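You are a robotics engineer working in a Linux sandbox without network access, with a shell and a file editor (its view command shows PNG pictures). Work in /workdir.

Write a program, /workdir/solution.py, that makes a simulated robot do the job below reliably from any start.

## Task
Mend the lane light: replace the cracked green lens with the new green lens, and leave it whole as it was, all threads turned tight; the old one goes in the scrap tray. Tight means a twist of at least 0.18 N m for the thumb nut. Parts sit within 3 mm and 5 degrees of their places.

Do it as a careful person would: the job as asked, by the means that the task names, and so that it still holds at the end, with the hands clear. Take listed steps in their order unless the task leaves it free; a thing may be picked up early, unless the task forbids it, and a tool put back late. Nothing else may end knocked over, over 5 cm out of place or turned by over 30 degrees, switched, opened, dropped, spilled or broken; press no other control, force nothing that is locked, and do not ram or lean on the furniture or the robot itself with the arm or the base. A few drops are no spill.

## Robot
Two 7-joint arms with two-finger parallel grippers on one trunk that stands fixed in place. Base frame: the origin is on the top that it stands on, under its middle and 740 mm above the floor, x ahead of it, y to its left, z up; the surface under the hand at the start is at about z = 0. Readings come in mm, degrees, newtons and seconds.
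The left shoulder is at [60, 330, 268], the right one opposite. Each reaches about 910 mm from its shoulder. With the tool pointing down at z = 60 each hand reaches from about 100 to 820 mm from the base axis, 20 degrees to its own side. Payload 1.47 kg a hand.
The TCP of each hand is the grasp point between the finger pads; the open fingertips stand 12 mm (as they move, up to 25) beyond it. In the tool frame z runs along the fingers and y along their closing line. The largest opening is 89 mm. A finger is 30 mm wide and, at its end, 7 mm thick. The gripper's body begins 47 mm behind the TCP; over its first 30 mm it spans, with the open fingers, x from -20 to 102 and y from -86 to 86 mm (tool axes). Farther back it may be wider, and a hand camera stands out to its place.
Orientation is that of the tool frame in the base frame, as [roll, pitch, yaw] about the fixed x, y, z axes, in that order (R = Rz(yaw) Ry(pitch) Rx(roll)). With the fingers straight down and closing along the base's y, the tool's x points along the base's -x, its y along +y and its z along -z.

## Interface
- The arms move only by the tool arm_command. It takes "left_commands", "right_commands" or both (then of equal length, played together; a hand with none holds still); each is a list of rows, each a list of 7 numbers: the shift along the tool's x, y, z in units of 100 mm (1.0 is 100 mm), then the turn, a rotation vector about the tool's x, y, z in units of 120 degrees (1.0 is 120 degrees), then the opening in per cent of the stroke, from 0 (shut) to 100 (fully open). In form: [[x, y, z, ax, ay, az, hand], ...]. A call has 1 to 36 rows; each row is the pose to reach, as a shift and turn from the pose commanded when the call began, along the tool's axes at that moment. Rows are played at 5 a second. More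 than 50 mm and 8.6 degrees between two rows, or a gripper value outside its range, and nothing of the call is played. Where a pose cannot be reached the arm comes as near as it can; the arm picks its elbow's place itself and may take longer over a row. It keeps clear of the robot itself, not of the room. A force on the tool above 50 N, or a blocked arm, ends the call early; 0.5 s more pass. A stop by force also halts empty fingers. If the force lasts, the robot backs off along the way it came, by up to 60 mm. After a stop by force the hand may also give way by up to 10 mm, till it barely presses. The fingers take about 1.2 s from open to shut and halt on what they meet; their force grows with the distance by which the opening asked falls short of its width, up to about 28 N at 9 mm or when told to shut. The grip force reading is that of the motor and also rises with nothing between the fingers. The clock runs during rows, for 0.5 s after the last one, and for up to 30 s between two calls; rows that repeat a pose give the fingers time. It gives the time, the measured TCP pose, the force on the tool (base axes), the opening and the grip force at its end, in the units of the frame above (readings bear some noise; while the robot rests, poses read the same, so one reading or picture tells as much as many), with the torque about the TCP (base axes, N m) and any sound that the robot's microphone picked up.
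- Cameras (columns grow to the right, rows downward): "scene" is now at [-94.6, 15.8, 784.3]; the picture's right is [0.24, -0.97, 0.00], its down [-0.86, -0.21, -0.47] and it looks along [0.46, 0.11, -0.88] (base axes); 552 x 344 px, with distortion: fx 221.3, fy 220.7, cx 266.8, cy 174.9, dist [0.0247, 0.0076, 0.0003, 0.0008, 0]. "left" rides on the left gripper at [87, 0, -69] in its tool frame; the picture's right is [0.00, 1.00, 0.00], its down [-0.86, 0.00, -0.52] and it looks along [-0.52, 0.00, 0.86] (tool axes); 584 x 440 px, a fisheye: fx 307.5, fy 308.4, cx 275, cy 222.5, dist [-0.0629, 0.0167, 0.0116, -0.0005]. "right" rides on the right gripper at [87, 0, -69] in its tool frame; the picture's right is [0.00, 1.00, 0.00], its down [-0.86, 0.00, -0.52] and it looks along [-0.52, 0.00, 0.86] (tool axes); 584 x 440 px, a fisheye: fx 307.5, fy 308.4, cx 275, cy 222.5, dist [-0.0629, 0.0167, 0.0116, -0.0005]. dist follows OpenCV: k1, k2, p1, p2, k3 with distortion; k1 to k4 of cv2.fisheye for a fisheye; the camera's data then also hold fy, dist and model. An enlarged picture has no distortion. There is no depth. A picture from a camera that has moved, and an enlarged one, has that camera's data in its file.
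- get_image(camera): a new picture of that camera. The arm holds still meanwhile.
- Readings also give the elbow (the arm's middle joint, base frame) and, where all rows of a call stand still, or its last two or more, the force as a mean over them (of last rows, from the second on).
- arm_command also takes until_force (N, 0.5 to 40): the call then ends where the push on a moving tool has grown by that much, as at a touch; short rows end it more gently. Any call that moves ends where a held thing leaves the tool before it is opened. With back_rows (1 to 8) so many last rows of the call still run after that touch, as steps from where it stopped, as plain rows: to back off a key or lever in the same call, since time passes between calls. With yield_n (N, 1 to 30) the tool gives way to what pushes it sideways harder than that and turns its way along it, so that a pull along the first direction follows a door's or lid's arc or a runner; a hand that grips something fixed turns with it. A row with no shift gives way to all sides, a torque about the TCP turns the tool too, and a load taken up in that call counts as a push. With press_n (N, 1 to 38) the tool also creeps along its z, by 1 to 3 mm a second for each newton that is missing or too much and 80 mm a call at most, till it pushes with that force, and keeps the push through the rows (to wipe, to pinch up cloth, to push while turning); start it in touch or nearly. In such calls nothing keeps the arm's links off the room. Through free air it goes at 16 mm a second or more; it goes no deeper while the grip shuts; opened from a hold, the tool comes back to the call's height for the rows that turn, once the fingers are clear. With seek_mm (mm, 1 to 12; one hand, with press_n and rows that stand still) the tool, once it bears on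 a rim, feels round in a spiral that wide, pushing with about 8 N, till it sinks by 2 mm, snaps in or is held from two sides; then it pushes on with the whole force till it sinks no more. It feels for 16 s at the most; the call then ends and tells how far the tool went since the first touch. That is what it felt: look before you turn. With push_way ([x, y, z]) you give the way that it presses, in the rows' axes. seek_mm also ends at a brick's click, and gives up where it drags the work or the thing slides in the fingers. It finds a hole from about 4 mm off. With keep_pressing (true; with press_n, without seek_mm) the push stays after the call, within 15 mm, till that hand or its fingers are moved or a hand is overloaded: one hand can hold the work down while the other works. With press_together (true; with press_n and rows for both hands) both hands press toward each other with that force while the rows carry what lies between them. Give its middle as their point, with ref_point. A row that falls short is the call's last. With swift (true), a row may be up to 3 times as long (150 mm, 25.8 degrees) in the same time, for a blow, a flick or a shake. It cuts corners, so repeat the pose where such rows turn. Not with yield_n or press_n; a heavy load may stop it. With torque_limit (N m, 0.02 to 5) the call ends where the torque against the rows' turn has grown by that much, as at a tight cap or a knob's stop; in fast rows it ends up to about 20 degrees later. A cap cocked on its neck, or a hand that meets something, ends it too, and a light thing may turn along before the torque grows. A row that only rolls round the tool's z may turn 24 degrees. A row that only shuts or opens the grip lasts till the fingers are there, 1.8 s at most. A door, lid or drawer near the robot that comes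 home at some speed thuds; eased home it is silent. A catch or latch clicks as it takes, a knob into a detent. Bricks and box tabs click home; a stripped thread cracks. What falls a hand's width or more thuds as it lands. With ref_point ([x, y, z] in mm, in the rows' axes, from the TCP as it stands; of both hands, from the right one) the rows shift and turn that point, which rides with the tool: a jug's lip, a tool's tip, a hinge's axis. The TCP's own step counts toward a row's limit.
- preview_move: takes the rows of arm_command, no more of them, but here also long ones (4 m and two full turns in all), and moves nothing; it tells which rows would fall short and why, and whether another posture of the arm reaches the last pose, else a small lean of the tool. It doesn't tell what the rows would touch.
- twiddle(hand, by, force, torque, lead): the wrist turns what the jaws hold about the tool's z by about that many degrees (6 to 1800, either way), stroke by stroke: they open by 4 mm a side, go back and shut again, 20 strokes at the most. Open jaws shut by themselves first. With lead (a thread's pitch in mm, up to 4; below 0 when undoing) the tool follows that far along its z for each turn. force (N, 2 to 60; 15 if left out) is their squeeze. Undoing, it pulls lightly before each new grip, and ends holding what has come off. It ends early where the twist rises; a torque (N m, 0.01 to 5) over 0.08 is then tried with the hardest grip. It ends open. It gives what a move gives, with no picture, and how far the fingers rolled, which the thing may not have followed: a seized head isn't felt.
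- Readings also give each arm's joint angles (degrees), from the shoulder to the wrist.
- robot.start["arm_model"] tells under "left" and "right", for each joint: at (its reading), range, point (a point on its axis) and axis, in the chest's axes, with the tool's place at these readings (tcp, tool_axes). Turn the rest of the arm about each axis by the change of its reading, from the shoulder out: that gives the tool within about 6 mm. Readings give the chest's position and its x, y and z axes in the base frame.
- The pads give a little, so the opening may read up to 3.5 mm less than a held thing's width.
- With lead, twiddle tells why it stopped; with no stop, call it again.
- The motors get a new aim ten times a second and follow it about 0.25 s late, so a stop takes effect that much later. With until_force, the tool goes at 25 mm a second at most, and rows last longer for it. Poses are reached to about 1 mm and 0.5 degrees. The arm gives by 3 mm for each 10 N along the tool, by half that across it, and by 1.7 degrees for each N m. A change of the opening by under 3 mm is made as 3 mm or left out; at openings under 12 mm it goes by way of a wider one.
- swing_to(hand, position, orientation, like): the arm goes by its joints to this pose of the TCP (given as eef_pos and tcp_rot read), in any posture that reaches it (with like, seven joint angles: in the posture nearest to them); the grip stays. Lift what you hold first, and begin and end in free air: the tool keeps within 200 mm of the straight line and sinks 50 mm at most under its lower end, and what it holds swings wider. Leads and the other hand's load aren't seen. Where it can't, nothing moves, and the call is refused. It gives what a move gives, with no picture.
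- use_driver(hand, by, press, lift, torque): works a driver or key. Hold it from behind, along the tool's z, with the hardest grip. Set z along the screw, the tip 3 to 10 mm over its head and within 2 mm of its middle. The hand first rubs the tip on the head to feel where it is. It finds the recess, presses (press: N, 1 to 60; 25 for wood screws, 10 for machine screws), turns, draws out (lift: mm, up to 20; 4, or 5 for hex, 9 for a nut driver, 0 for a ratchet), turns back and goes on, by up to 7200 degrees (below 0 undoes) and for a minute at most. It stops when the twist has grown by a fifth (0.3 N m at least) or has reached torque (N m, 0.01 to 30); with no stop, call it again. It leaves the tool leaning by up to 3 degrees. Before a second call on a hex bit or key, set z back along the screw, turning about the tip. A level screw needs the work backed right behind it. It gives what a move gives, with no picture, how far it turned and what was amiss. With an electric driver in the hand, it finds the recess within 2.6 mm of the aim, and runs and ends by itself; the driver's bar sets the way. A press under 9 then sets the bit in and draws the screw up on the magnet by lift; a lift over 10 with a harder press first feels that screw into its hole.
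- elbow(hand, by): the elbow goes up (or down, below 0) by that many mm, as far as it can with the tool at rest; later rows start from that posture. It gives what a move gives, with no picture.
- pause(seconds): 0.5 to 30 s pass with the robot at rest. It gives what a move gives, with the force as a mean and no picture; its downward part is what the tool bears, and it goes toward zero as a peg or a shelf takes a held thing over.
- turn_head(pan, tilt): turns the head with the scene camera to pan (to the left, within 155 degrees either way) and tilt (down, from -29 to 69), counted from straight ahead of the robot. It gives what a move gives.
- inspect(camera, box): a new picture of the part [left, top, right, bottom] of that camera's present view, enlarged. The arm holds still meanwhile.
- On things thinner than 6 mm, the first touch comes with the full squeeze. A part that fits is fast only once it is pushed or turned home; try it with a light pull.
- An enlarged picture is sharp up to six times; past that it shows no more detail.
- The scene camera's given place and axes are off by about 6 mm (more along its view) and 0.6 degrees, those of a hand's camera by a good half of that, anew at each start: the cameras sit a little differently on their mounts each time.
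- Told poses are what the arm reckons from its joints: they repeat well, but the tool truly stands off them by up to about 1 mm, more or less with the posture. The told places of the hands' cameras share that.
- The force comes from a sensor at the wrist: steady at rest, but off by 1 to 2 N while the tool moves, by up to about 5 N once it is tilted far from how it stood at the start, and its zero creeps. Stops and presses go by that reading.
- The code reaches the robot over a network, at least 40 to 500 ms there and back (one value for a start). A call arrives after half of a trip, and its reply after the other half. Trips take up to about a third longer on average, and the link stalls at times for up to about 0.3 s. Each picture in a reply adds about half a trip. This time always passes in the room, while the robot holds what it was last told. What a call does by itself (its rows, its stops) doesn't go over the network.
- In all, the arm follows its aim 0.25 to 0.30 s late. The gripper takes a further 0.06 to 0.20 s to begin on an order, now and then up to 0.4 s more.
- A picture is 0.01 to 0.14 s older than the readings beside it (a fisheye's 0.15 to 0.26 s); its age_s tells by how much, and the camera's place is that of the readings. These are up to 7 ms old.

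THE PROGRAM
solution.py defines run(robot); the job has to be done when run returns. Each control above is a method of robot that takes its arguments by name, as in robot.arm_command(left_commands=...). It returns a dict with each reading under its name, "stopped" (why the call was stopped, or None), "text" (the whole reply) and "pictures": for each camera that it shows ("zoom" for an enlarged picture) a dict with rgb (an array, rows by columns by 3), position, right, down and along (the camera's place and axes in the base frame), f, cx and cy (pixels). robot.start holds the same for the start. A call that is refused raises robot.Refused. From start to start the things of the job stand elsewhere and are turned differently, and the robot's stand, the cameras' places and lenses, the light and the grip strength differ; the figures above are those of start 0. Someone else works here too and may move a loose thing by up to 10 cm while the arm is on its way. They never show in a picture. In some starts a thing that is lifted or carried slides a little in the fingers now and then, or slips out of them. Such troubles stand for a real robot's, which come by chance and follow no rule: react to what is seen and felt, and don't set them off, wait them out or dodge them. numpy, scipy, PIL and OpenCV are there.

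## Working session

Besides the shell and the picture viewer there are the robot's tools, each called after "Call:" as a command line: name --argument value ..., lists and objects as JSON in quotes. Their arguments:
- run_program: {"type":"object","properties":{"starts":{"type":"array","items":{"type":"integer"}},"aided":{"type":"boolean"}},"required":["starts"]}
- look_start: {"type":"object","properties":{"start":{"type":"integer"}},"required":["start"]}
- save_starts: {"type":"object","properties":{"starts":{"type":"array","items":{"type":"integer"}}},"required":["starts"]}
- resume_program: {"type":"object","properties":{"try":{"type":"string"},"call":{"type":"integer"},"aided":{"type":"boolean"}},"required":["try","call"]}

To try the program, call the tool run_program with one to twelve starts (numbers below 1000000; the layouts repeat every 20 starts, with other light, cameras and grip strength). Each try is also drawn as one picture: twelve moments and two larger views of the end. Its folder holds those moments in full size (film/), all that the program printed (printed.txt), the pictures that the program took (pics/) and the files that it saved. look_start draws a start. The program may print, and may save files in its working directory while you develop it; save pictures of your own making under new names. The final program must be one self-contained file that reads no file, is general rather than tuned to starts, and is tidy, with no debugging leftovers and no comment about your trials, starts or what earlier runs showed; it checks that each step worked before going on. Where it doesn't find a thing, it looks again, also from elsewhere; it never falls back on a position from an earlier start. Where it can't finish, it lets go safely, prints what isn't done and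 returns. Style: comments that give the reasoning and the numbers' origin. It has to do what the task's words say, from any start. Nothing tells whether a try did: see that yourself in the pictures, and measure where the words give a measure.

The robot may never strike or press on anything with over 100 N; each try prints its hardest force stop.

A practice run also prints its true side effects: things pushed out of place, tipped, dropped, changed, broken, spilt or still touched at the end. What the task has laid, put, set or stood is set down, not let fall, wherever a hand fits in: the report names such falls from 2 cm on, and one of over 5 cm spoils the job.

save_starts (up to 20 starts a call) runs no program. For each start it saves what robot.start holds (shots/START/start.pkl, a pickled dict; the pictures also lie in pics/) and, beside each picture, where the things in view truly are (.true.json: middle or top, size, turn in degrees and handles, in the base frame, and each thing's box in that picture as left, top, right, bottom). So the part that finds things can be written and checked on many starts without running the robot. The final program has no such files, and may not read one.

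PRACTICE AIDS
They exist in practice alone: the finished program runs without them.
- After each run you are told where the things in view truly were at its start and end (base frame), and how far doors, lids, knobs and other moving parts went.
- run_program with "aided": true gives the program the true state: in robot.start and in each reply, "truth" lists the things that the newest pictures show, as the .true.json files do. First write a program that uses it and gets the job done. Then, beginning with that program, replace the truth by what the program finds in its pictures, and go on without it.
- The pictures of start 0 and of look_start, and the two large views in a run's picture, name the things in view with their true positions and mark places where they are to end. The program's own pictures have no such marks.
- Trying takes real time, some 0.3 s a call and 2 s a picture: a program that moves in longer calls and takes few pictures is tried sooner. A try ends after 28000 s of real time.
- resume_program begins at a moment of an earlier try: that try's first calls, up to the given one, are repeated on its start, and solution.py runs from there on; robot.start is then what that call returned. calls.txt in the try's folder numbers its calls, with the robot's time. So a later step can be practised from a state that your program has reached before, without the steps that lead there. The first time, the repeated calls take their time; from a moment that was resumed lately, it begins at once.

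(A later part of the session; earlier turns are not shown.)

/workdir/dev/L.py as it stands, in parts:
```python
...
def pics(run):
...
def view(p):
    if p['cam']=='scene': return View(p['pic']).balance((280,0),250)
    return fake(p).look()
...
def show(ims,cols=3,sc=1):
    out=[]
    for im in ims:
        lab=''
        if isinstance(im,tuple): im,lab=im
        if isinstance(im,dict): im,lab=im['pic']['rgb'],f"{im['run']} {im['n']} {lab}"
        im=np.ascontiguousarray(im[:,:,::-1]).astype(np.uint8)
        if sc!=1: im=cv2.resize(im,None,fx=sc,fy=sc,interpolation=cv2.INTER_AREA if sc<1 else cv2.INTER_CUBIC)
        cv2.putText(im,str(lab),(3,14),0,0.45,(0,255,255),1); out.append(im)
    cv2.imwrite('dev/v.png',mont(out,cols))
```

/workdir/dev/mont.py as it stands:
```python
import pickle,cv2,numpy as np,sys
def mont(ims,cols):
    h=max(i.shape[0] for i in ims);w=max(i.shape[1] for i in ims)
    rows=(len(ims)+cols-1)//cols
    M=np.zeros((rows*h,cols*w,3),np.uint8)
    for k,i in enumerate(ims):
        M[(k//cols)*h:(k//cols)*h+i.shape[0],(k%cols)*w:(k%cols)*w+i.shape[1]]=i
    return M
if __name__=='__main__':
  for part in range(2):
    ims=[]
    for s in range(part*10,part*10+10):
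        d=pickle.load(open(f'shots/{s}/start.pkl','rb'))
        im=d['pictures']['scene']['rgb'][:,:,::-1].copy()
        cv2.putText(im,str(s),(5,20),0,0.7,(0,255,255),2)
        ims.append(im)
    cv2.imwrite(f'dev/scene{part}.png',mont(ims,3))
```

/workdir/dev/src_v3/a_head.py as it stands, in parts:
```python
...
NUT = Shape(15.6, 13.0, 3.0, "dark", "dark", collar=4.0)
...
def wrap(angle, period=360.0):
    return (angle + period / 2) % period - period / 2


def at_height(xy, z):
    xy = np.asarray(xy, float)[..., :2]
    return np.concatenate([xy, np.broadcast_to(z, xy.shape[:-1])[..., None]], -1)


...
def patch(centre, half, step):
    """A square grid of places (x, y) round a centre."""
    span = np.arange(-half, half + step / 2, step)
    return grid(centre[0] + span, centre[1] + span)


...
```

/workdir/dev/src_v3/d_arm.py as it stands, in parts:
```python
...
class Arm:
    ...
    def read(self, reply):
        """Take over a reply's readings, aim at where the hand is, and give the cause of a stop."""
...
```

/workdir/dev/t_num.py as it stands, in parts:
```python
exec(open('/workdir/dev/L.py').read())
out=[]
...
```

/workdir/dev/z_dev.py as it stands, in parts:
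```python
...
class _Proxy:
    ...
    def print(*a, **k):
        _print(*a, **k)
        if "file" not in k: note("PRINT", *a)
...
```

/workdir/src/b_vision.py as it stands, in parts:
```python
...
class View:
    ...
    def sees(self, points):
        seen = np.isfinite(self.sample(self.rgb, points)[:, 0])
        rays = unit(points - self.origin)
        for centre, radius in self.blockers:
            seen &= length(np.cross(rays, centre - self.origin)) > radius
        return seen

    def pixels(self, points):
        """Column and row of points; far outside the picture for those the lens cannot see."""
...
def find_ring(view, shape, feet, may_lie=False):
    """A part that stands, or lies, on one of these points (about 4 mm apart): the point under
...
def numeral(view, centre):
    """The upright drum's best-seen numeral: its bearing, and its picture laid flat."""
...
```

Call:
run_program --starts '[52,53,54,55,56,57,58,59,60,61,62,63]'

```text
start 52: the program ran to its end; ended at 812 s after 246 calls; force stops 0; side effects: none; picture: runs/019_start52/film.png
truly, at the start (base frame, mm): green lens middle [356.0, -155.0, 21.0], turned 28.0 degrees; red lens middle [310.0, -20.0, 119.0], turned -90.0 degrees; number drum middle [310.0, -20.0, 155.0], turned -90.0 degrees; thumb nut middle [310.0, -20.0, 178.0], turned -90.0 degrees; cracked green lens middle [310.0, -20.0, 77.0], turned -90.0 degrees; scrap tray top [310.0, 290.0, 4.0], turned -90.0 degrees; leaflet middle [567.0, -217.0, 133.0], turned -95.0 degrees
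truly, at the end (base frame, mm): green lens middle [310.0, -20.0, 77.0], turned -152.0 degrees; red lens middle [311.0, -20.0, 119.0], turned 149.0 degrees; number drum middle [310.0, -20.0, 155.0], turned -89.0 degrees; thumb nut middle [310.0, -20.0, 178.0], turned -89.0 degrees; cracked green lens middle [311.0, 290.0, 25.0], turned -97.0 degrees; scrap tray top [310.0, 290.0, 4.0], turned -90.0 degrees
The number drum: it slipped out of the fingers.
The red lens: it is not between the fingers.
Done: the new lens is in, the nut is tight and the cracked lens is in the tray.

start 53: the program ran to its end; ended at 702 s after 206 calls; force stops 0; side effects: none; picture: runs/019_start53/film.png
truly, at the start (base frame, mm): green lens middle [351.0, -316.0, 21.0], turned 21.0 degrees; red lens middle [310.0, -120.0, 119.0], turned -90.0 degrees; number drum middle [310.0, -120.0, 155.0], turned -90.0 degrees; thumb nut middle [310.0, -120.0, 178.0], turned -90.0 degrees; cracked green lens middle [310.0, -120.0, 77.0], turned -90.0 degrees; scrap tray top [310.0, 190.0, 4.0], turned -90.0 degrees; scrap tray middle [310.0, 190.0, 18.0], turned -90.0 degrees
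truly, at the end (base frame, mm): green lens middle [310.0, -120.0, 77.0], turned 111.0 degrees; red lens middle [310.0, -120.0, 119.0], turned -89.0 degrees; number drum middle [311.0, -120.0, 155.0], turned -88.0 degrees; thumb nut middle [310.0, -120.0, 178.0], turned 103.0 degrees; cracked green lens middle [307.0, 189.0, 25.0], turned -110.0 degrees; scrap tray top [310.0, 190.0, 4.0], turned -90.0 degrees
Done: the new lens is in, the nut is tight and the cracked lens is in the tray.

start 54: the program ran to its end; ended at 739 s after 196 calls; force stops 0; side effects: none; picture: runs/019_start54/film.png
truly, at the start (base frame, mm): green lens middle [185.0, -138.0, 21.0], turned -174.0 degrees; red lens middle [310.0, -170.0, 119.0], turned -90.0 degrees; number drum middle [310.0, -170.0, 155.0], turned -90.0 degrees; thumb nut middle [310.0, -170.0, 178.0], turned -90.0 degrees; cracked green lens middle [310.0, -170.0, 77.0], turned -90.0 degrees; scrap tray top [310.0, 140.0, 4.0], turned -90.0 degrees; scrap tray middle [310.0, 140.0, 18.0], turned -90.0 degrees
truly, at the end (base frame, mm): green lens middle [310.0, -170.0, 77.0], turned 106.0 degrees; red lens middle [310.0, -170.0, 119.0], turned -90.0 degrees; number drum middle [310.0, -170.0, 155.0], turned -90.0 degrees; thumb nut middle [310.0, -170.0, 178.0], turned -90.0 degrees; cracked green lens middle [310.0, 141.0, 25.0], turned 60.0 degrees; scrap tray top [310.0, 140.0, 4.0], turned -90.0 degrees
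Done: the new lens is in, the nut is tight and the cracked lens is in the tray.

start 55: the program ran to its end; ended at 780 s after 238 calls; force stops 0; side effects: none; picture: runs/019_start55/film.png
truly, at the start (base frame, mm): green lens middle [254.0, -355.0, 21.0], turned -97.0 degrees; red lens middle [210.0, -70.0, 119.0], turned -90.0 degrees; number drum middle [210.0, -70.0, 155.0], turned -90.0 degrees; thumb nut middle [210.0, -70.0, 178.0], turned -90.0 degrees; cracked green lens middle [210.0, -70.0, 77.0], turned -90.0 degrees; scrap tray top [210.0, 240.0, 4.0], turned -90.0 degrees; leaflet middle [484.0, -210.0, 133.0], turned -87.0 degrees
truly, at the end (base frame, mm): green lens middle [210.0, -69.0, 77.0], turned -47.0 degrees; red lens middle [210.0, -70.0, 119.0], turned -70.0 degrees; number drum middle [211.0, -70.0, 155.0], turned -88.0 degrees; thumb nut middle [210.0, -70.0, 178.0], turned -170.0 degrees; cracked green lens middle [210.0, 241.0, 25.0], turned -80.0 degrees; scrap tray top [210.0, 240.0, 4.0], turned -90.0 degrees
The number drum: it does not go down to its seat.
Done: the new lens is in, the nut is tight and the cracked lens is in the tray.

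start 56: the program ran to its end; ended at 696 s after 207 calls; force stops 0; side effects: none; picture: runs/019_start56/film.png
truly, at the start (base frame, mm): green lens middle [446.0, -158.0, 21.0], turned 135.0 degrees; red lens middle [310.0, -170.0, 119.0], turned -90.0 degrees; number drum middle [310.0, -170.0, 155.0], turned -90.0 degrees; thumb nut middle [310.0, -170.0, 178.0], turned -90.0 degrees; cracked green lens middle [310.0, -170.0, 77.0], turned -90.0 degrees; scrap tray top [310.0, 140.0, 4.0], turned -90.0 degrees; scrap tray middle [310.0, 140.0, 18.0], turned -90.0 degrees
truly, at the end (base frame, mm): green lens middle [311.0, -170.0, 77.0], turned 46.0 degrees; red lens middle [311.0, -170.0, 119.0], turned -81.0 degrees; number drum middle [311.0, -170.0, 155.0], turned -91.0 degrees; thumb nut middle [310.0, -170.0, 178.0], turned -82.0 degrees; cracked green lens middle [309.0, 141.0, 25.0], turned 0.0 degrees; scrap tray top [310.0, 140.0, 4.0], turned -90.0 degrees
The new lens: the fingers met something on their way down.
Done: the new lens is in, the nut is tight and the cracked lens is in the tray.

start 57: the program ran to its end; ended at 937 s after 410 calls; force stops 0; side effects: none; picture: runs/019_start57/film.png
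truly, at the start (base frame, mm): green lens middle [212.0, -125.0, 21.0], turned 73.0 degrees; red lens middle [260.0, -20.0, 119.0], turned -90.0 degrees; number drum middle [260.0, -20.0, 155.0], turned -90.0 degrees; thumb nut middle [260.0, -20.0, 178.0], turned -90.0 degrees; cracked green lens middle [260.0, -20.0, 77.0], turned -90.0 degrees; scrap tray top [260.0, 290.0, 4.0], turned -90.0 degrees; leaflet middle [474.0, -151.0, 133.0], turned -89.0 degrees; scrap tray middle [260.0, 290.0, 18.0], turned -90.0 degrees
truly, at the end (base frame, mm): green lens middle [261.0, -20.0, 77.0], turned 173.0 degrees; red lens middle [260.0, -20.0, 119.0], turned 98.0 degrees; number drum middle [260.0, -20.0, 155.0], turned -82.0 degrees; thumb nut middle [158.0, 105.0, 15.0], turned 80.0 degrees; cracked green lens middle [260.0, 290.0, 25.0], turned -41.0 degrees; scrap tray top [260.0, 290.0, 4.0], turned -90.0 degrees
The thumb nut: it slipped out of the fingers.
The thumb nut: it slipped out of the fingers.
The thumb nut: it is upside down.
The thumb nut: it has moved.
The thumb nut: it is not where it was.
Stopped: the thumb nut is nowhere to be seen. Not done: screw on the thumb nut; take the hands away.

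start 58: the program ran to its end; ended at 1128 s after 380 calls; force stops 0; side effects: none; picture: runs/019_start58/film.png
truly, at the start (base frame, mm): green lens middle [310.0, -107.0, 21.0], turned 122.0 degrees; red lens middle [310.0, 30.0, 119.0], turned -90.0 degrees; number drum middle [310.0, 30.0, 155.0], turned -90.0 degrees; thumb nut middle [310.0, 30.0, 178.0], turned -90.0 degrees; cracked green lens middle [310.0, 30.0, 77.0], turned -90.0 degrees; scrap tray top [310.0, 340.0, 4.0], turned -90.0 degrees; scrap tray middle [310.0, 340.0, 18.0], turned -90.0 degrees; leaflet middle [598.0, -180.0, 133.0], turned -88.0 degrees
truly, at the end (base frame, mm): green lens middle [311.0, 30.0, 77.0], turned 62.0 degrees; red lens middle [310.0, 30.0, 119.0], turned -72.0 degrees; number drum middle [311.0, 30.0, 155.0], turned -90.0 degrees; thumb nut middle [310.0, 30.0, 178.0], turned 101.0 degrees; cracked green lens middle [308.0, 338.0, 25.0], turned -120.0 degrees; scrap tray top [310.0, 340.0, 4.0], turned -90.0 degrees
The number drum: it slipped out of the fingers.
The cracked lens: it slipped out of the fingers.
The red lens: it is not between the fingers.
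The number drum: it is upside down.
The number drum: it slipped out of the fingers.
The number drum: it is upside down.
The number drum: it slipped out of the fingers.
Done: the new lens is in, the nut is tight and the cracked lens is in the tray.

start 59: the program ran to its end; ended at 661 s after 199 calls; force stops 0; side effects: none; picture: runs/019_start59/film.png
truly, at the start (base frame, mm): green lens middle [265.0, -361.0, 21.0], turned -176.0 degrees; red lens middle [260.0, -120.0, 119.0], turned -90.0 degrees; number drum middle [260.0, -120.0, 155.0], turned -90.0 degrees; thumb nut middle [260.0, -120.0, 178.0], turned -90.0 degrees; cracked green lens middle [260.0, -120.0, 77.0], turned -90.0 degrees; scrap tray top [260.0, 190.0, 4.0], turned -90.0 degrees; leaflet middle [542.0, -215.0, 133.0], turned -90.0 degrees
truly, at the end (base frame, mm): green lens middle [261.0, -120.0, 77.0], turned -116.0 degrees; red lens middle [260.0, -119.0, 119.0], turned -89.0 degrees; number drum middle [260.0, -119.0, 155.0], turned -90.0 degrees; thumb nut middle [260.0, -120.0, 178.0], turned -81.0 degrees; cracked green lens middle [260.0, 190.0, 25.0], turned -100.0 degrees; scrap tray top [260.0, 190.0, 4.0], turned -90.0 degrees
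Done: the new lens is in, the nut is tight and the cracked lens is in the tray.

start 60: the program ran to its end; ended at 765 s after 248 calls; force stops 0; side effects: none; picture: runs/019_start60/film.png
truly, at the start (base frame, mm): green lens middle [241.0, -101.0, 21.0], turned -176.0 degrees; red lens middle [310.0, 30.0, 119.0], turned -90.0 degrees; number drum middle [310.0, 30.0, 155.0], turned -90.0 degrees; thumb nut middle [310.0, 30.0, 178.0], turned -90.0 degrees; cracked green lens middle [310.0, 30.0, 77.0], turned -90.0 degrees; scrap tray top [310.0, 340.0, 4.0], turned -90.0 degrees; leaflet middle [513.0, -147.0, 133.0], turned -103.0 degrees
truly, at the end (base frame, mm): green lens middle [311.0, 30.0, 77.0], turned -31.0 degrees; red lens middle [310.0, 30.0, 119.0], turned 93.0 degrees; number drum middle [311.0, 30.0, 155.0], turned -91.0 degrees; thumb nut middle [310.0, 30.0, 178.0], turned 1.0 degrees; cracked green lens middle [310.0, 340.0, 25.0], turned -20.0 degrees; scrap tray top [310.0, 340.0, 4.0], turned -90.0 degrees
The red lens: it slipped out of the fingers.
The thumb nut: it is not between the fingers.
Done: the new lens is in, the nut is tight and the cracked lens is in the tray.

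start 61: the program ran to its end; ended at 746 s after 214 calls; force stops 0; side effects: none; picture: runs/019_start61/film.png
truly, at the start (base frame, mm): green lens middle [260.0, -115.0, 21.0], turned -134.0 degrees; red lens middle [310.0, -20.0, 119.0], turned -90.0 degrees; number drum middle [310.0, -20.0, 155.0], turned -90.0 degrees; thumb nut middle [310.0, -20.0, 178.0], turned -90.0 degrees; cracked green lens middle [310.0, -20.0, 77.0], turned -90.0 degrees; scrap tray top [310.0, 290.0, 4.0], turned -90.0 degrees; leaflet middle [544.0, -201.0, 133.0], turned -74.0 degrees; scrap tray middle [310.0, 290.0, 18.0], turned -90.0 degrees
truly, at the end (base frame, mm): green lens middle [310.0, -19.0, 77.0], turned 36.0 degrees; red lens middle [310.0, -20.0, 119.0], turned -91.0 degrees; number drum middle [311.0, -20.0, 155.0], turned -90.0 degrees; thumb nut middle [310.0, -20.0, 178.0], turned -94.0 degrees; cracked green lens middle [311.0, 290.0, 25.0], turned -130.0 degrees; scrap tray top [310.0, 290.0, 4.0], turned -90.0 degrees
Done: the new lens is in, the nut is tight and the cracked lens is in the tray.

start 62: the program ran to its end; ended at 731 s after 209 calls; force stops 0; side effects: none; picture: runs/019_start62/film.png
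truly, at the start (base frame, mm): green lens middle [303.0, 15.0, 21.0], turned -92.0 degrees; red lens middle [260.0, -70.0, 119.0], turned -90.0 degrees; number drum middle [260.0, -70.0, 155.0], turned -90.0 degrees; thumb nut middle [260.0, -70.0, 178.0], turned -90.0 degrees; cracked green lens middle [260.0, -70.0, 77.0], turned -90.0 degrees; scrap tray top [260.0, 240.0, 4.0], turned -90.0 degrees; leaflet middle [461.0, -280.0, 133.0], turned -87.0 degrees; scrap tray middle [260.0, 240.0, 18.0], turned -90.0 degrees
truly, at the end (base frame, mm): green lens middle [260.0, -70.0, 77.0], turned -82.0 degrees; red lens middle [260.0, -70.0, 119.0], turned 40.0 degrees; number drum middle [260.0, -70.0, 155.0], turned -92.0 degrees; thumb nut middle [260.0, -70.0, 178.0], turned 46.0 degrees; cracked green lens middle [260.0, 241.0, 25.0], turned 0.0 degrees; scrap tray top [260.0, 240.0, 4.0], turned -90.0 degrees
Done: the new lens is in, the nut is tight and the cracked lens is in the tray.

start 63: the program ran to its end; ended at 800 s after 229 calls; force stops 0; side effects: none; picture: runs/019_start63/film.png
truly, at the start (base frame, mm): green lens middle [341.0, -187.0, 21.0], turned 166.0 degrees; red lens middle [310.0, -70.0, 119.0], turned -90.0 degrees; number drum middle [310.0, -70.0, 155.0], turned -90.0 degrees; thumb nut middle [310.0, -70.0, 178.0], turned -90.0 degrees; cracked green lens middle [310.0, -70.0, 77.0], turned -90.0 degrees; scrap tray top [310.0, 240.0, 4.0], turned -90.0 degrees
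truly, at the end (base frame, mm): green lens middle [310.0, -70.0, 77.0], turned -57.0 degrees; red lens middle [310.0, -70.0, 119.0], turned 39.0 degrees; number drum middle [310.0, -70.0, 155.0], turned -90.0 degrees; thumb nut middle [310.0, -70.0, 178.0], turned 144.0 degrees; cracked green lens middle [311.0, 240.0, 25.0], turned -126.0 degrees; scrap tray top [310.0, 240.0, 4.0], turned -90.0 degrees
The red lens: it slipped out of the fingers.
Done: the new lens is in, the nut is tight and the cracked lens is in the tray.
```

```bash
cd /workdir && grep -n -E "PRINT|route|sight|==|drum slip|held|tilt|collar|set down|seat|cone|get_image|SOUND" runs/019_start57/log.txt | cut -c1-150 | sed -n 20,200p
```

```text
78:[67] sight new lens [ 210.09 -123.6     0.  ] [0. 0. 1.] 0.86
83:[72]   # 51 get_image {'camera': 'right'}  
84:[72] sight new lens [ 211.51 -124.79    0.  ] [0. 0. 1.] 0.94
91:[80]   # 56 get_image {'camera': 'left'}  
93:[80] == take off the thumb nut
95:[80] route thumb nut right 0.0 0.0 table [160.62 104.87   0.  ]
109:[275]   # 68 twiddle {'hand': 'right', 'by': -1800, 'force': 20, 'torque': 0.6, 'lead': -1.0} p [259.9, -19.8, 211.0] gap 30.8 F [-0.3, 0.3, -0.3]
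117:[290] set down [ 0.88 -0.07  1.2 ]
120:[294] == take off the number drum
122:[294] route number drum right 0.0 0.0 table [435.62 179.87   0.  ]
129:[304]   # 82 get_image {'camera': 'right'}  
137:[320] set down [0.98 0.23 0.2 ]
140:[324] == take off the red lens
142:[324] route red lens right 0.0 0.0 table [260.62 129.87   0.  ]
155:[350] set down [-0.12  0.73  0.  ]
158:[353] == scrap the cracked lens
160:[353] route cracked lens left 40.0 40.0 tray [260.26 290.13   4.  ]
177:[382]   # 116 get_image {'camera': 'left'}  
180:[388] set down [ 0.4  -0.03  0.27]
183:[392] == fit the new lens
185:[392] route new lens right 40.0 40.0 post [260.62 -20.13  56.  ]
193:[403]   # 125 get_image {'camera': 'right'}  
194:[403] sight new lens [ 211.91 -124.75    0.  ] [0. 0. 1.] 0.97
203:[418]   # 133 get_image {'camera': 'right'}  
204:[418] tilt 0.7
205:[418] held [-0.54 -0.    1.86] 0.93
209:[424] cone [-0.03  0.1  96.07]
211:[430] seat [0.17 0.2  0.67]
214:[434] == fit the red lens
216:[434] route red lens left 0.0 0.0 post [260.62 -20.13  98.  ]
225:[448]   # 146 get_image {'camera': 'left'}  
226:[448] sight red lens [260.12 130.26   0.  ] [0. 0. 1.] 0.97
235:[462]   # 154 get_image {'camera': 'left'}  
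236:[462] tilt -2.47
237:[462] held [-1.94  0.    1.95] 0.87
241:[469] cone [-0.58  0.43 54.2 ]
243:[473] seat [-0.08 -0.07  0.1 ]
246:[476] == fit the number drum
248:[476] route number drum left 0.0 0.0 post [260.62 -20.13 140.  ]
253:[483]   # 164 get_image {'camera': 'left'}  
254:[483] sight number drum [437.43 179.55   0.  ] [0. 0. 1.] 0.97
263:[499]   # 172 get_image {'camera': 'left'}  
264:[499] tilt -0.53
265:[499] held [0.1  0.   0.94] 0.8
266:[499] drum slip 1.18
270:[506] cone [ 0.02  0.13 11.9 ]
272:[507] seat [-0.18 -0.37  0.6 ]
275:[510] == screw on the thumb nut
277:[510] route thumb nut right 0.0 0.0 post [260.62 -20.13 170.  ]
287:[528]   # 186 get_image {'camera': 'right'}  
288:[528] sight thumb nut [161.59 104.89   0.  ] [0. 0. 1.] 0.97
292:[537]   # 190 arm_command {'right_commands': [-0.0, 0.0, -2.31, 0]} p [161.9, 104.8, 236.4] gap 0.0 F [-0.4, 0.6, 0.5] STOP stopped in row 11 (rig
293:[537] PRINT The thumb nut: it slipped out of the fingers.
304:[554]   # 199 get_image {'camera': 'left'}  
305:[554] sight thumb nut [94.51  3.95  0.  ] [0. 0. 1.] 0.95
311:[560]   # 204 get_image {'camera': 'left'}  
312:[560] sight thumb nut [95.18  2.98  0.  ] [0. 0. 1.] 0.97
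314:[560] route thumb nut right -50.0 -50.0 table [160.62 104.87   0.  ]
324:[577]   # 212 get_image {'camera': 'right'}  
325:[577] sight thumb nut [94.54  2.18  0.  ] [0. 0. 1.] 0.98
335:[595] set down [-0.14 -0.57  1.54]
339:[600] route thumb nut right 0.0 0.0 post [260.62 -20.13 170.  ]
344:[607]   # 226 get_image {'camera': 'right'}  
345:[607] sight thumb nut [160.14 105.37   0.  ] [0. 0. 1.] 0.98
351:[619]   # 231 swing_to {'hand': 'right', 'position': [260.6, -20.1, 260.0], 'like': [57.1, -20.6, 0.0, 132.2, 0.0, 68.4, 127.1], 'orientation': [1
352:[619] PRINT The thumb nut: it slipped out of the fingers.
362:[633]   # 239 get_image {'camera': 'left'}  
363:[633] sight thumb nut [204.   74.8   0. ] [0. 0. 1.] 0.94
367:[637]   # 242 get_image {'camera': 'left'}  
368:[637] sight thumb nut [205.2   72.95   0.  ] [0. 0. 1.] 0.97
370:[637] route thumb nut left 0.0 0.0 post [260.62 -20.13 170.  ]
376:[646]   # 247 get_image {'camera': 'left'}  
377:[646] sight thumb nut [203.39  74.4    0.  ] [0. 0. 1.] 0.98
386:[660]   # 255 get_image {'camera': 'left'}  
387:[660] collar 2.14
388:[660] PRINT The thumb nut: it is upside down.
396:[677] set down [-0.02  0.63  0.  ]
400:[681] route thumb nut right 40.0 -50.0 table [160.62 104.87   0.  ]
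409:[697]   # 270 get_image {'camera': 'right'}  
410:[697] sight thumb nut [ 260.77 -193.61    0.  ] [0. 0. 1.] 0.99
431:[737] set down [0.33 0.03 1.24]
435:[741] route thumb nut right 0.0 0.0 table [160.62 104.87   0.  ]
440:[751]   # 295 get_image {'camera': 'right'}  
441:[751] sight thumb nut [156.2  106.01   0.  ] [0. 0. 1.] 0.9
442:[751] PRINT The thumb nut: it has moved.
446:[760] route thumb nut right 0.0 0.0 post [260.62 -20.13 170.  ]
451:[766]   # 301 get_image {'camera': 'right'}  
452:[766] sight thumb nut [156.66 104.1    0.  ] [0. 0. 1.] 0.6
453:[766] PRINT The thumb nut: it is not where it was.
463:[785]   # 309 get_image {'camera': 'left'}  
464:[785] sight thumb nut [151.24 105.15   0.  ] [0. 0. 1.] 0.44
465:[785] sight thumb nut [151.24 105.15   0.  ] [0. 0. 1.] 0.45
469:[792]   # 312 turn_head {'pan': 0, 'tilt': 62} p [221.0, -673.8, 449.5] gap 46.0 F [-0.2, 0.3, 0.4] 
470:[792]   # 313 get_image {'camera': 'scene'}  
471:[792] sight thumb nut [158.02 109.83   0.  ] [0. 0. 1.] 0.66
476:[798]   # 317 get_image {'camera': 'left'}  
477:[798] sight thumb nut [158.93 103.83   0.  ] [0. 0. 1.] 0.54
478:[798] sight thumb nut [158.02 109.83   0.  ] [0. 0. 1.] 0.66
482:[800]   # 320 get_image {'camera': 'left'}  
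483:[800] sight thumb nut [158.96 103.91   0.  ] [0. 0. 1.] 0.55
487:[802]   # 323 get_image {'camera': 'left'}  
488:[802] sight thumb nut [153.77 106.9    0.  ] [0. 0. 1.] 0.5
489:[802] sight thumb nut [ 54.49 735.68   0.  ] [0. 0. 1.] 0.59
497:[812]   # 329 get_image {'camera': 'right'}  
498:[812] sight thumb nut [165.03 105.     0.  ] [0. 0. 1.] 0.37
499:[812] sight thumb nut [774.3  227.84   0.  ] [0. 0. 1.] 0.4
503:[815]   # 332 get_image {'camera': 'right'}  
504:[815] sight thumb nut [163.62 104.3    0.  ] [0. 0. 1.] 0.47
505:[815] sight thumb nut [776.98 182.68   0.  ] [0. 0. 1.] 0.43
513:[824]   # 338 get_image {'camera': 'left'}  
514:[824] sight thumb nut [151.44 104.65   0.  ] [0. 0. 1.] 0.46
515:[824] sight thumb nut [ 463.2  -417.61    0.  ] [0. 0. 1.] 0.54
523:[836]   # 344 get_image {'camera': 'right'}  
524:[836] sight thumb nut [158.37 108.34   0.  ] [0. 0. 1.] 0.58
525:[836] sight thumb nut [683.55 509.26   0.  ] [0. 0. 1.] 0.8
532:[843]   # 349 get_image {'camera': 'left'}  
533:[843] sight thumb nut [717.41 548.35   0.  ] [0. 0. 1.] 0.07
540:[851]   # 354 get_image {'camera': 'right'}  
541:[851] sight thumb nut [156.92 108.25   0.  ] [0. 0. 1.] 0.72
549:[863]   # 360 get_image {'camera': 'left'}  
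550:[863] sight thumb nut [159.13 104.03   0.  ] [0. 0. 1.] 0.54
551:[863] sight thumb nut [ 70.85 631.3    0.  ] [0. 0. 1.] 0.73
556:[869]   # 364 get_image {'camera': 'left'}  
557:[869] sight thumb nut [109.52 614.39   0.  ] [0. 0. 1.] 0.03
561:[872]   # 367 get_image {'camera': 'left'}  
562:[872] sight thumb nut [261.69 273.51   4.  ] [0. 0. 1.] 0.26
563:[872] sight thumb nut [245.79 321.22   4.  ] [0. 0. 1.] 0.26
569:[880]   # 371 get_image {'camera': 'right'}  
570:[880] sight thumb nut None None 0.0
571:[880] sight thumb nut [ 396.77 -126.22    0.  ] [0. 0. 1.] 0.44
575:[882]   # 374 get_image {'camera': 'right'}  
576:[882] sight thumb nut [285.68 -22.16   0.  ] [0. 0. 1.] 0.39
577:[882] sight thumb nut [276.83  -8.49   0.  ] [0. 0. 1.] 0.42
584:[891]   # 379 get_image {'camera': 'left'}  
585:[891] sight thumb nut [155.1  105.33   0.  ] [0. 0. 1.] 0.71
589:[896]   # 382 get_image {'camera': 'left'}  
590:[896] sight thumb nut [159.17 103.99   0.  ] [0. 0. 1.] 0.56
591:[896] sight thumb nut [155.1  105.33   0.  ] [0. 0. 1.] 0.71
595:[898]   # 385 get_image {'camera': 'left'}  
596:[898] sight thumb nut [159.6  103.98   0.  ] [0. 0. 1.] 0.56
603:[906]   # 390 get_image {'camera': 'right'}  
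604:[906] sight thumb nut [156.76 105.92   0.  ] [0. 0. 1.] 0.38
605:[906] sight thumb nut [722.2  458.34   0.  ] [0. 0. 1.] 0.79
611:[912]   # 394 get_image {'camera': 'left'}  
612:[912] sight thumb nut [761.27 495.8    0.  ] [0. 0. 1.] 0.06
619:[920]   # 399 get_image {'camera': 'right'}  
620:[920] sight thumb nut [154.5  104.03   0.  ] [0. 0. 1.] 0.86
628:[930]   # 405 get_image {'camera': 'left'}  
629:[930] sight thumb nut [159.49 103.63   0.  ] [0. 0. 1.] 0.55
630:[930] sight thumb nut [154.5  104.03   0.  ] [0. 0. 1.] 0.86
634:[932]   # 408 get_image {'camera': 'left'}  
635:[932] sight thumb nut [158.95 103.77   0.  ] [0. 0. 1.] 0.55
636:[932] PRINT Stopped: the thumb nut is nowhere to be seen. Not done: screw on the thumb nut; take the hands away.
```

```bash
cd /workdir && cat > /tmp/t.py <<'EOF'
exec(open('/workdir/dev/L.py').read())
P=pics('019_start57')
ims=[]
for n in (295,301,317,399):
    p=P[n]; v=view(p); u=v.pixels(np.array([158,105,15.])).astype(int)
    im=np.pad(p['pic']['rgb'],((60,60),(60,60),(0,0)))[u[1]:u[1]+120,u[0]:u[0]+120]
    ims.append((cv2.resize(im,(292,292),interpolation=cv2.INTER_CUBIC),n))
    print(n,p['tcp'],find_ring(v,NUT,at_height(patch((158,105),40,4),0),True))
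show(ims,4); a=cv2.imread('dev/v.png')
show([P[82],P[172]],2); b=cv2.imread('dev/v.png')
cv2.imwrite('dev/v.png',np.vstack([a,b]))
EOF
python /tmp/t.py; sed -n '125,139p;249,274p' runs/019_start57/log.txt | cut -c1-230
```

```text
295 [161.3 103.8 125.8] (array([157.95, 105.88,   0.  ]), array([-0.99,  0.14,  0.  ]), 0.8954134164916144)
301 [156.6 105.4 123.9] (array([157.56, 105.6 ,   0.  ]), array([-0.92,  0.39,  0.  ]), 0.9176540851998196)
317 [157.3 110.2 260.1] (array([157.54, 104.62,   0.  ]), array([ 0.99, -0.1 ,  0.  ]), 0.8756323116773325)
399 [430.2   1.5 399.8] (array([157.1 , 100.44,   0.  ]), array([0.25, 0.97, 0.  ]), 0.8817392885988881)
[299]   # 78 swing_to {'hand': 'right', 'position': [260.6, -20.1, 260.0], 'like': [57.1, -20.6, 0.0, 132.2, 0.0, 68.4, 127.1], 'orientation': [180.0, 0.0, -70.0]} p [261.0, -20.4, 260.7] gap 71.2 F [-0.2, 0.2, 0.1] q [54.0, -20.8
[299]   # 79 preview_move {'right_commands': [0.0, -0.0, 0.92, 80]} every row is in reach 
[301]   # 80 arm_command {'right_commands': [0.0, -0.0, 0.42, 80]} p [261.1, -21.0, 217.9] gap 71.2 F [-0.3, 0.3, 0.2] 
[304]   # 81 arm_command {'right_commands': [0.0, -0.0, 0.5, 80], 'until_force': 6} p [261.4, -20.4, 168.1] gap 71.2 F [-0.2, 0.5, 0.1] 
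[304]   # 82 get_image {'camera': 'right'}  
[306]   # 83 arm_command {'right_commands': [0.0, 0.0, 0.0, 0]} p [261.0, -20.4, 168.3] gap 54.8 F [0.0, 0.2, 0.1] 
[308]   # 84 arm_command {'right_commands': [0.0, 0.0, -0.92, 0]} p [261.0, -20.3, 260.6] gap 54.8 F [-0.2, 0.4, -0.3] 
[308] fly [24, 66, -99, 24, 67, -99, 24, 67, -99]
[313]   # 85 swing_to {'hand': 'right', 'position': [435.6, 179.9, 260.0], 'like': [53.6, 33.9, 0.0, 64.8, 0.0, 81.3, -76.4], 'orientation': [180.0, 0.0, 130.0]} p [436.0, 179.4, 260.5] gap 54.8 F [-0.2, -0.1, -0.2] q [51.9, 34.2,
[313]   # 86 preview_move {'right_commands': [-0.0, -0.0, 2.32, 0]} every row is in reach 
[316]   # 87 arm_command {'right_commands': [-0.0, -0.0, 1.72, 0]} p [435.7, 179.7, 88.3] gap 54.8 F [-0.2, 0.2, -0.2] 
[320]   # 88 arm_command {'right_commands': [-0.0, -0.0, 0.75, 0], 'until_force': 4} p [436.6, 180.1, 28.2] gap 54.8 F [0.0, 0.2, 0.4] STOP stopped in row 18 (right hand): the force on the tool changed by as much as was asked; the
[320] set down [0.98 0.23 0.2 ]
[322]   # 89 arm_command {'right_commands': [0.0, 0.0, 0.0, 80]} p [436.4, 180.3, 28.1] gap 70.8 F [-0.1, 0.3, -0.1] 
[324]   # 90 arm_command {'right_commands': [0.0, 0.0, -2.32, 80]} p [436.4, 180.3, 260.5] gap 71.2 F [-0.3, 0.3, 0.1] 
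[476] fly [47, 79, 111, 53, 79, 111, 53, 79, 106]
[480]   # 161 swing_to {'hand': 'left', 'position': [435.6, 179.9, 260.0], 'like': [21.8, -13.6, -0.0, 125.9, 0.0, 67.7, -118.2], 'orientation': [180.0, 0.0, -140.0]} p [435.6, 179.2, 260.3] gap 70.8 F [0.4, 0.3, -0.6] q [22.0, -1
[480]   # 162 preview_move {'left_commands': [-0.0, -0.0, 2.32, 80]} every row is in reach 
[483]   # 163 arm_command {'left_commands': [-0.0, -0.0, 1.37, 80]} p [435.8, 179.8, 123.3] gap 70.8 F [0.3, -0.1, -0.1] 
[483]   # 164 get_image {'camera': 'left'}  
[483] sight number drum [437.43 179.55   0.  ] [0. 0. 1.] 0.97
[484]   # 165 arm_command {'left_commands': [-0.01, -0.01, 0.45, 80]} p [437.6, 179.2, 77.9] gap 70.8 F [0.6, 0.7, -0.5] 
[488]   # 166 arm_command {'left_commands': [-0.0, -0.0, 0.5, 80], 'until_force': 6} p [437.7, 179.5, 28.2] gap 70.8 F [0.4, 0.1, 0.1] 
[489]   # 167 arm_command {'left_commands': [0.0, 0.0, 0.0, 0]} p [437.7, 179.5, 28.4] gap 54.8 F [0.4, 0.1, -0.1] 
[492]   # 168 arm_command {'left_commands': [0.0, 0.0, -2.32, 0]} p [437.2, 179.9, 260.3] gap 54.8 F [0.4, 0.1, -0.8] 
[492] fly [24, 62, 89, 24, 67, 89, 24, 67, 89]
[497]   # 169 swing_to {'hand': 'left', 'position': [260.7, -19.9, 260.0], 'like': [60.2, -13.8, 0.0, 126.1, 0.0, 67.7, 80.6], 'orientation': [180.0, 0.0, 20.4]} p [261.3, -20.3, 259.9] gap 54.8 F [-0.1, 0.3, -0.8] q [61.1, -13.5,
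[497]   # 170 preview_move {'left_commands': [0.0, -0.0, 0.92, 0]} every row is in reach 
[499]   # 171 arm_command {'left_commands': [0.0, -0.0, 0.33, 0]} p [261.3, -19.7, 227.1] gap 54.8 F [0.4, 0.4, -0.6] 
[499]   # 172 get_image {'camera': 'left'}  
[499] tilt -0.53
[499] held [0.1  0.   0.94] 0.8
[499] drum slip 1.18
[500]   # 173 arm_command {'left_commands': [0.0, 0.0, 0.0, 0]} p [261.3, -19.7, 227.3] gap 54.8 F [0.4, 0.3, -0.5] 
[502]   # 174 arm_command {'left_commands': [0.0, -0.0, 0.27, 0], 'until_force': 6} p [261.2, -19.9, 200.1] gap 54.8 F [0.2, 0.1, -0.3] 
[506]   # 175 arm_command {'left_commands': [0.0, -0.0, 0.2, 0], 'until_force': 20, 'yield_n': 2.5} p [260.7, -19.8, 179.9] gap 54.8 F [0.0, 0.3, -0.5] 
[506] cone [ 0.02  0.13 11.9 ]
[507]   # 176 arm_command {'left_commands': [0.0, 0.0, 0.22, 0], 'until_force': 10, 'yield_n': 2.5} p [260.5, -20.3, 168.6] gap 54.8 F [-0.3, 0.7, 0.3] STOP stopped in row 6 (left hand): the force on the tool changed by as much as
[507] seat [-0.18 -0.37  0.6 ]
[509]   # 177 arm_command {'left_commands': [0.0, 0.0, 0.0, 80]} p [260.5, -20.4, 168.6] gap 70.8 F [0.1, 0.2, -0.4] 
[510]   # 178 arm_command {'left_commands': [0.0, -0.0, -0.91, 80]} p [260.2, -20.3, 260.3] gap 70.8 F [0.4, 0.4, -0.4] 
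```

View /workdir/dev/v.png

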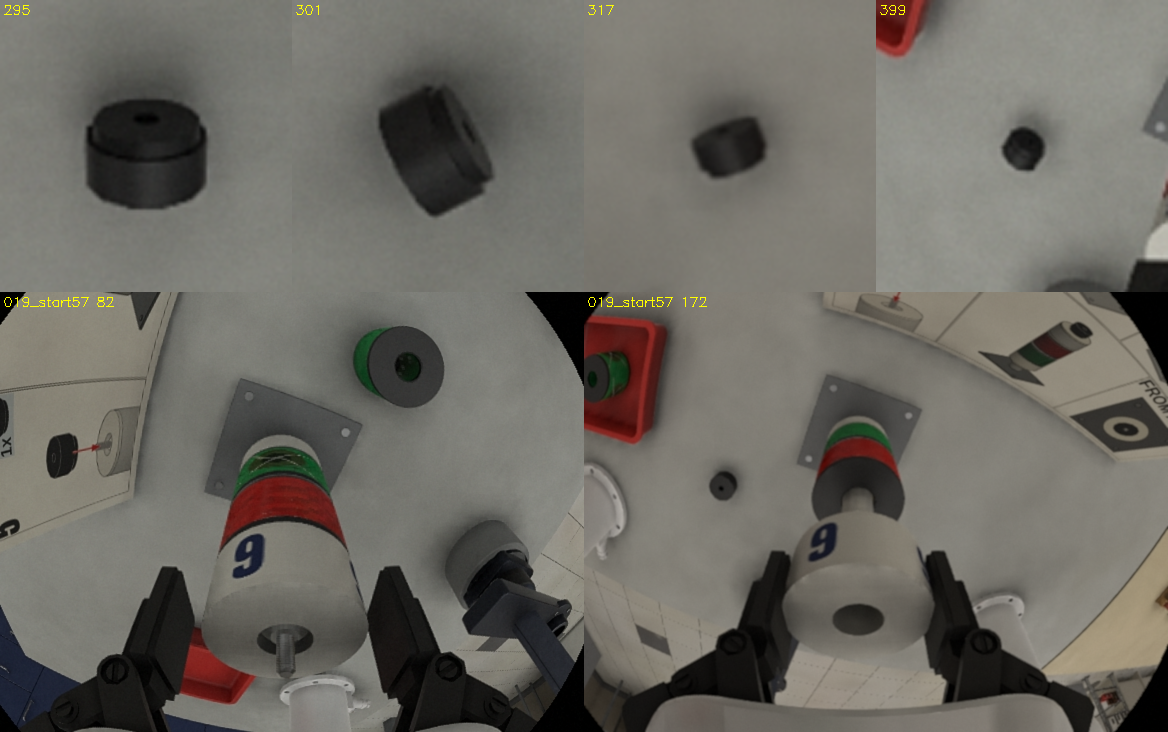

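```bash
cd /workdir && cat > /tmp/t.py <<'EOF'
exec(open('/workdir/dev/L.py').read())
P=pics('019_start57')
c=np.array([260.3,-20,155.])
for n,p in P.items():
    if p['cam']=='scene' or 82<n<186 or n>330: continue
    v=view(p)
    if v.sees(c[None])[0] or n in (82,255):
        b,pic=numeral(v,c); print(n,p['cam'],p['tcp'],round(wrap(b,90),1),round(float(pic.std()),2))
EOF
python /tmp/t.py; sed -n '290,356p' runs/019_start57/log.txt | grep -v -E "preview|fly" | cut -c1-250
```

```text
9 left [266.9 -17.8 295.1] 42.3 0.19
12 left [260.9 -17.7 294.3] -44.9 0.15
15 left [258.6 -21.1 294.8] 43.4 0.18
18 left [261.  -21.8 400. ] 38.7 0.12
21 left [263.7 -18.  305.1] 39.8 0.18
27 right [266.9 -17.4 294.9] 40.6 0.19
30 right [258.5 -22.1 294.9] -44.1 0.16
33 right [262.9 -18.6 294.9] 41.1 0.2
36 right [258.3 -19.2 400.3] 41.8 0.13
39 right [261.3 -22.2 305. ] -41.6 0.34
51 right [ 209.9 -123.2  260. ] 20.4 0.02
82 right [261.4 -20.4 168.1] 44.1 0.32
199 left [161.6 104.6 335. ] 44.1 0.15
204 left [ 94.9   3.9 260. ] -44.6 0.18
239 left [194.2  74.8 335.3] -38.9 0.17
242 left [204.2  74.7 259.6] 33.4 0.2
255 left [260.3 -19.3 228.2] -36.4 0.17
309 left [155.9 106.  334.6] -39.7 0.16
323 left [229.7 161.1 400.5] -39.3 0.16
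329 right [ 228.8 -160.9  399.5] -37.4 0.18
[533]   # 188 arm_command {'right_commands': [0.0, -0.0, 0.5, 52], 'until_force': 6} p [161.7, 105.0, 28.9] gap 46.0 F [-0.3, 0.3, 0.4] 
[535]   # 189 arm_command {'right_commands': [0.0, 0.0, 0.0, 0]} p [161.7, 105.0, 29.1] gap 30.8 F [-0.3, 0.4, 0.7] 
[537]   # 190 arm_command {'right_commands': [-0.0, 0.0, -2.31, 0]} p [161.9, 104.8, 236.4] gap 0.0 F [-0.4, 0.6, 0.5] STOP stopped in row 11 (right hand): the held thing left the tool; the commanded pose is now the measured one SOUND heard: thud
[537] PRINT The thumb nut: it slipped out of the fingers.
[540]   # 191 pause {'seconds': 1.5} p [161.9, 104.8, 236.4] gap 0.0 F [-0.5, 0.4, 0.4] 
[542]   # 192 arm_command {'right_commands': [0.0, 0.0, 0.0, 52]} p [161.9, 104.8, 236.5] gap 46.4 F [-0.3, 0.3, 0.2] 
[543]   # 193 arm_command {'right_commands': [0.0, 0.0, -0.24, 52], 'until_force': 25} p [161.9, 104.5, 260.7] gap 46.8 F [-0.3, 0.2, 0.5] 
[546]   # 194 swing_to {'hand': 'right', 'position': [484.0, -285.3, 357.3], 'like': [3.2, -10.0, 2.7, 106.5, 0.2, 83.4, 13.3], 'orientation': [179.8, -0.1, -7.6]} p [484.4, -284.5, 357.0] gap 46.4 F [-0.4, 0.4, 0.5] q [3.6, -9.9, 2.4, 106.4, 0.1, 83
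[550]   # 195 swing_to {'hand': 'right', 'position': [220.5, -674.3, 450.0], 'like': [-65.0, -14.3, 0.0, 95.0, 0.0, 99.3, 0.0], 'orientation': [180.0, 0.0, -65.0]} p [221.6, -673.8, 449.4] gap 46.8 F [-0.2, 0.3, 0.6] q [-62.6, -14.3, -1.8, 95.0, -0.4
[552]   # 196 swing_to {'hand': 'left', 'position': [371.2, 328.5, 403.3], 'like': [1.3, -29.9, -0.8, 115.8, -0.2, 94.2, 63.0], 'orientation': [180.0, 0.2, 62.4]} p [371.8, 327.9, 403.2] gap 70.8 F [0.3, 0.0, 0.2] q [0.5, -29.8, -0.2, 115.7, 0.1, 94.
[554]   # 197 swing_to {'hand': 'left', 'position': [161.9, 104.8, 335.0], 'like': [65.7, -45.6, 0.0, 136.6, 0.0, 89.0, 125.7], 'orientation': [180.0, 0.0, 60.0]} p [161.6, 104.6, 335.0] gap 70.8 F [0.3, 0.2, -0.2] q [65.4, -45.6, 0.2, 136.6, 0.2, 89
[554]   # 199 get_image {'camera': 'left'}  
[554] sight thumb nut [94.51  3.95  0.  ] [0. 0. 1.] 0.95
[556]   # 200 arm_command {'left_commands': [0.0, 0.0, -0.65, 80]} p [162.3, 104.9, 400.7] gap 70.8 F [0.1, 0.2, -0.7] 
[558]   # 201 swing_to {'hand': 'left', 'position': [94.5, 4.0, 400.0], 'like': [83.9, -27.0, 0.0, 114.3, 0.0, 92.8, 124.0], 'orientation': [180.0, 0.0, 40.0]} p [93.9, 3.8, 400.1] gap 70.8 F [0.3, 0.2, -0.3] q [79.4, -26.9, 3.3, 114.0, 1.5, 93.0, 12
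[560]   # 203 arm_command {'left_commands': [-0.0, -0.0, 1.4, 80]} p [94.9, 3.9, 260.0] gap 70.8 F [0.4, -0.1, 0.2] 
[560]   # 204 get_image {'camera': 'left'}  
[560] sight thumb nut [95.18  2.98  0.  ] [0. 0. 1.] 0.97
[560] ways [-0.53 -0.53 -1.   -1.   -1.   -1.   -0.53 -0.53  0.22  0.16  0.39  0.39] 6
[560] route thumb nut right -50.0 -50.0 table [160.62 104.87   0.  ]
[563]   # 205 arm_command {'left_commands': [0.0, 0.0, -1.4, 80]} p [94.8, 4.0, 400.5] gap 70.8 F [0.4, 0.1, -0.1] 
[566]   # 206 swing_to {'hand': 'left', 'position': [409.2, 271.9, 427.1], 'like': [6.8, -20.6, 1.8, 104.6, 0.9, 96.1, 61.1], 'orientation': [179.9, 0.2, 52.4]} p [409.4, 272.0, 427.3] gap 70.8 F [0.2, 0.4, -0.2] q [6.6, -20.4, 2.1, 104.3, 0.8, 96.4,
[568]   # 207 swing_to {'hand': 'left', 'position': [220.5, 674.5, 450.0], 'like': [-65.0, -14.3, -0.0, 95.0, 0.0, 99.3, -0.0], 'orientation': [180.0, 0.0, 65.0]} p [220.1, 675.0, 449.8] gap 70.8 F [0.0, 0.1, 0.0] q [-62.5, -14.2, -2.0, 95.0, -0.6, 9
[571]   # 208 swing_to {'hand': 'right', 'position': [421.7, -280.4, 336.7], 'like': [-0.2, -5.9, -2.3, 105.2, 14.8, 101.1, -72.3], 'orientation': [-155.9, -8.0, 68.4]} p [421.1, -281.4, 337.7] gap 46.8 F [-0.3, -0.1, 0.3] q [-1.8, -5.8, -0.9, 105.0,
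[574]   # 209 swing_to {'hand': 'right', 'position': [109.6, 8.2, 260.0], 'like': [62.3, 2.5, -2.8, 115.5, 30.1, 102.8, -144.9], 'orientation': [180.0, -50.0, -160.0]} p [110.2, 7.6, 260.8] gap 46.8 F [-0.9, 0.1, 0.3] q [60.8, 2.4, -1.5, 115.6, 30.2,
[577]   # 211 arm_command {'right_commands': [-1.07, -0.0, 0.89, 52]} p [109.8, 8.1, 120.5] gap 46.8 F [-1.0, 0.1, -0.1] 
[577]   # 212 get_image {'camera': 'right'}  
[577] sight thumb nut [94.54  2.18  0.  ] [0. 0. 1.] 0.98
[578]   # 213 arm_command {'right_commands': [-0.34, -0.01, 0.3, 52]} p [108.7, 7.5, 76.2] gap 46.4 F [-0.3, 0.3, 0.3] 
[581]   # 214 arm_command {'right_commands': [-0.38, -0.0, 0.32, 52], 'until_force': 6} p [109.3, 7.5, 26.5] gap 46.4 F [-1.4, -0.2, 3.5] 
[583]   # 215 arm_command {'right_commands': [0.0, 0.0, 0.0, 0]} p [109.5, 8.9, 27.4] gap 32.0 F [-0.9, 1.6, 4.1] 
[586]   # 216 arm_command {'right_commands': [1.79, 0.0, -1.51, 0]} p [109.3, 7.2, 260.2] gap 32.0 F [-0.4, 0.2, -0.1] 
[588]   # 217 swing_to {'hand': 'right', 'position': [175.9, 104.9, 260.0], 'like': [55.4, 14.6, -1.3, 101.4, 39.0, 97.1, -132.8], 'orientation': [180.0, -50.0, 180.0]} p [175.8, 104.4, 259.5] gap 32.0 F [-0.4, 0.0, 0.1] q [54.6, 14.5, -0.3, 101.6, 3
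[591]   # 219 arm_command {'right_commands': [-1.33, -0.0, 1.12, 0]} p [175.3, 104.2, 85.9] gap 32.0 F [-0.5, 0.1, 0.0] 
[595]   # 220 arm_command {'right_commands': [-0.57, -0.0, 0.48, 0], 'until_force': 4} p [175.8, 104.3, 27.4] gap 32.0 F [-0.2, -0.2, 0.7] STOP stopped in row 17 (right hand): the force on the tool changed by as much as was asked; the commanded pose 
[595] set down [-0.14 -0.57  1.54]
[597]   # 221 arm_command {'right_commands': [0.0, 0.0, 0.0, 52]} p [175.7, 104.3, 27.4] gap 45.6 F [-0.5, 0.2, 0.2] 
[600]   # 222 arm_command {'right_commands': [1.78, 0.0, -1.5, 52]} p [177.1, 105.2, 260.3] gap 45.6 F [-0.5, 0.0, -0.1] 
[600] ways [-0.1   1.17 -1.   -1.   -1.   -1.   -0.1   1.17  1.13  1.18  0.47  1.1 ] 6
[600] route thumb nut right 0.0 0.0 post [260.62 -20.13 170.  ]
[605]   # 223 swing_to {'hand': 'right', 'position': [160.6, 104.9, 260.0], 'like': [77.0, -5.5, 0.0, 117.8, 0.0, 67.7, 27.0], 'orientation': [180.0, 0.0, 50.0]} p [160.3, 104.6, 259.6] gap 45.6 F [-0.4, 0.1, 0.6] q [74.7, -5.5, 2.2, 117.7, 0.2, 67.9
[607]   # 225 arm_command {'right_commands': [0.0, -0.0, 1.36, 52]} p [160.9, 105.0, 123.7] gap 45.6 F [-0.5, 0.3, 0.4] 
[607]   # 226 get_image {'camera': 'right'}  
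[607] sight thumb nut [160.14 105.37   0.  ] [0. 0. 1.] 0.98
[609]   # 227 arm_command {'right_commands': [0.0, -0.01, 0.45, 52]} p [159.8, 105.4, 78.6] gap 45.6 F [-0.3, 0.5, 0.4] 
[612]   # 228 arm_command {'right_commands': [0.0, -0.0, 0.5, 52], 'until_force': 6} p [160.1, 105.6, 29.1] gap 45.6 F [-0.4, 0.3, 0.6] 
[614]   # 229 arm_command {'right_commands': [0.0, 0.0, 0.0, 0]} p [160.1, 105.6, 29.0] gap 31.6 F [-0.7, 0.2, 0.5] 
[617]   # 230 arm_command {'right_commands': [-0.0, 0.0, -2.31, 0]} p [160.0, 105.2, 260.5] gap 31.6 F [-0.2, 0.3, 0.3] 
[619]   # 231 swing_to {'hand': 'right', 'position': [260.6, -20.1, 260.0], 'like': [57.1, -20.6, 0.0, 132.2, 0.0, 68.4, 127.1], 'orientation': [180.0, 0.0, -70.0]} p [196.4, 73.7, 262.4] gap 0.0 F [0.5, -0.3, 0.7] q [64.3, -9.6, 6.5, 121.5, 1.3, 68.
[619] PRINT The thumb nut: it slipped out of the fingers.
[621]   # 232 pause {'seconds': 1.5} p [194.4, 74.8, 262.6] gap 0.0 F [-0.5, 0.1, 0.3] 
[623]   # 233 arm_command {'right_commands': [0.0, 0.0, 0.0, 52]} p [194.4, 74.8, 262.5] gap 46.0 F [-0.3, 0.1, 0.5] 
[625]   # 234 swing_to {'hand': 'right', 'position': [475.2, -304.5, 358.1], 'like': [-0.2, -11.9, 3.3, 108.2, 0.7, 83.7, 26.2], 'orientation': [180.0, -0.0, -23.3]} p [474.9, -304.7, 358.1] gap 46.0 F [-0.5, 0.2, 0.2] q [0.0, -11.9, 3.1, 108.2, 0.6,
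```

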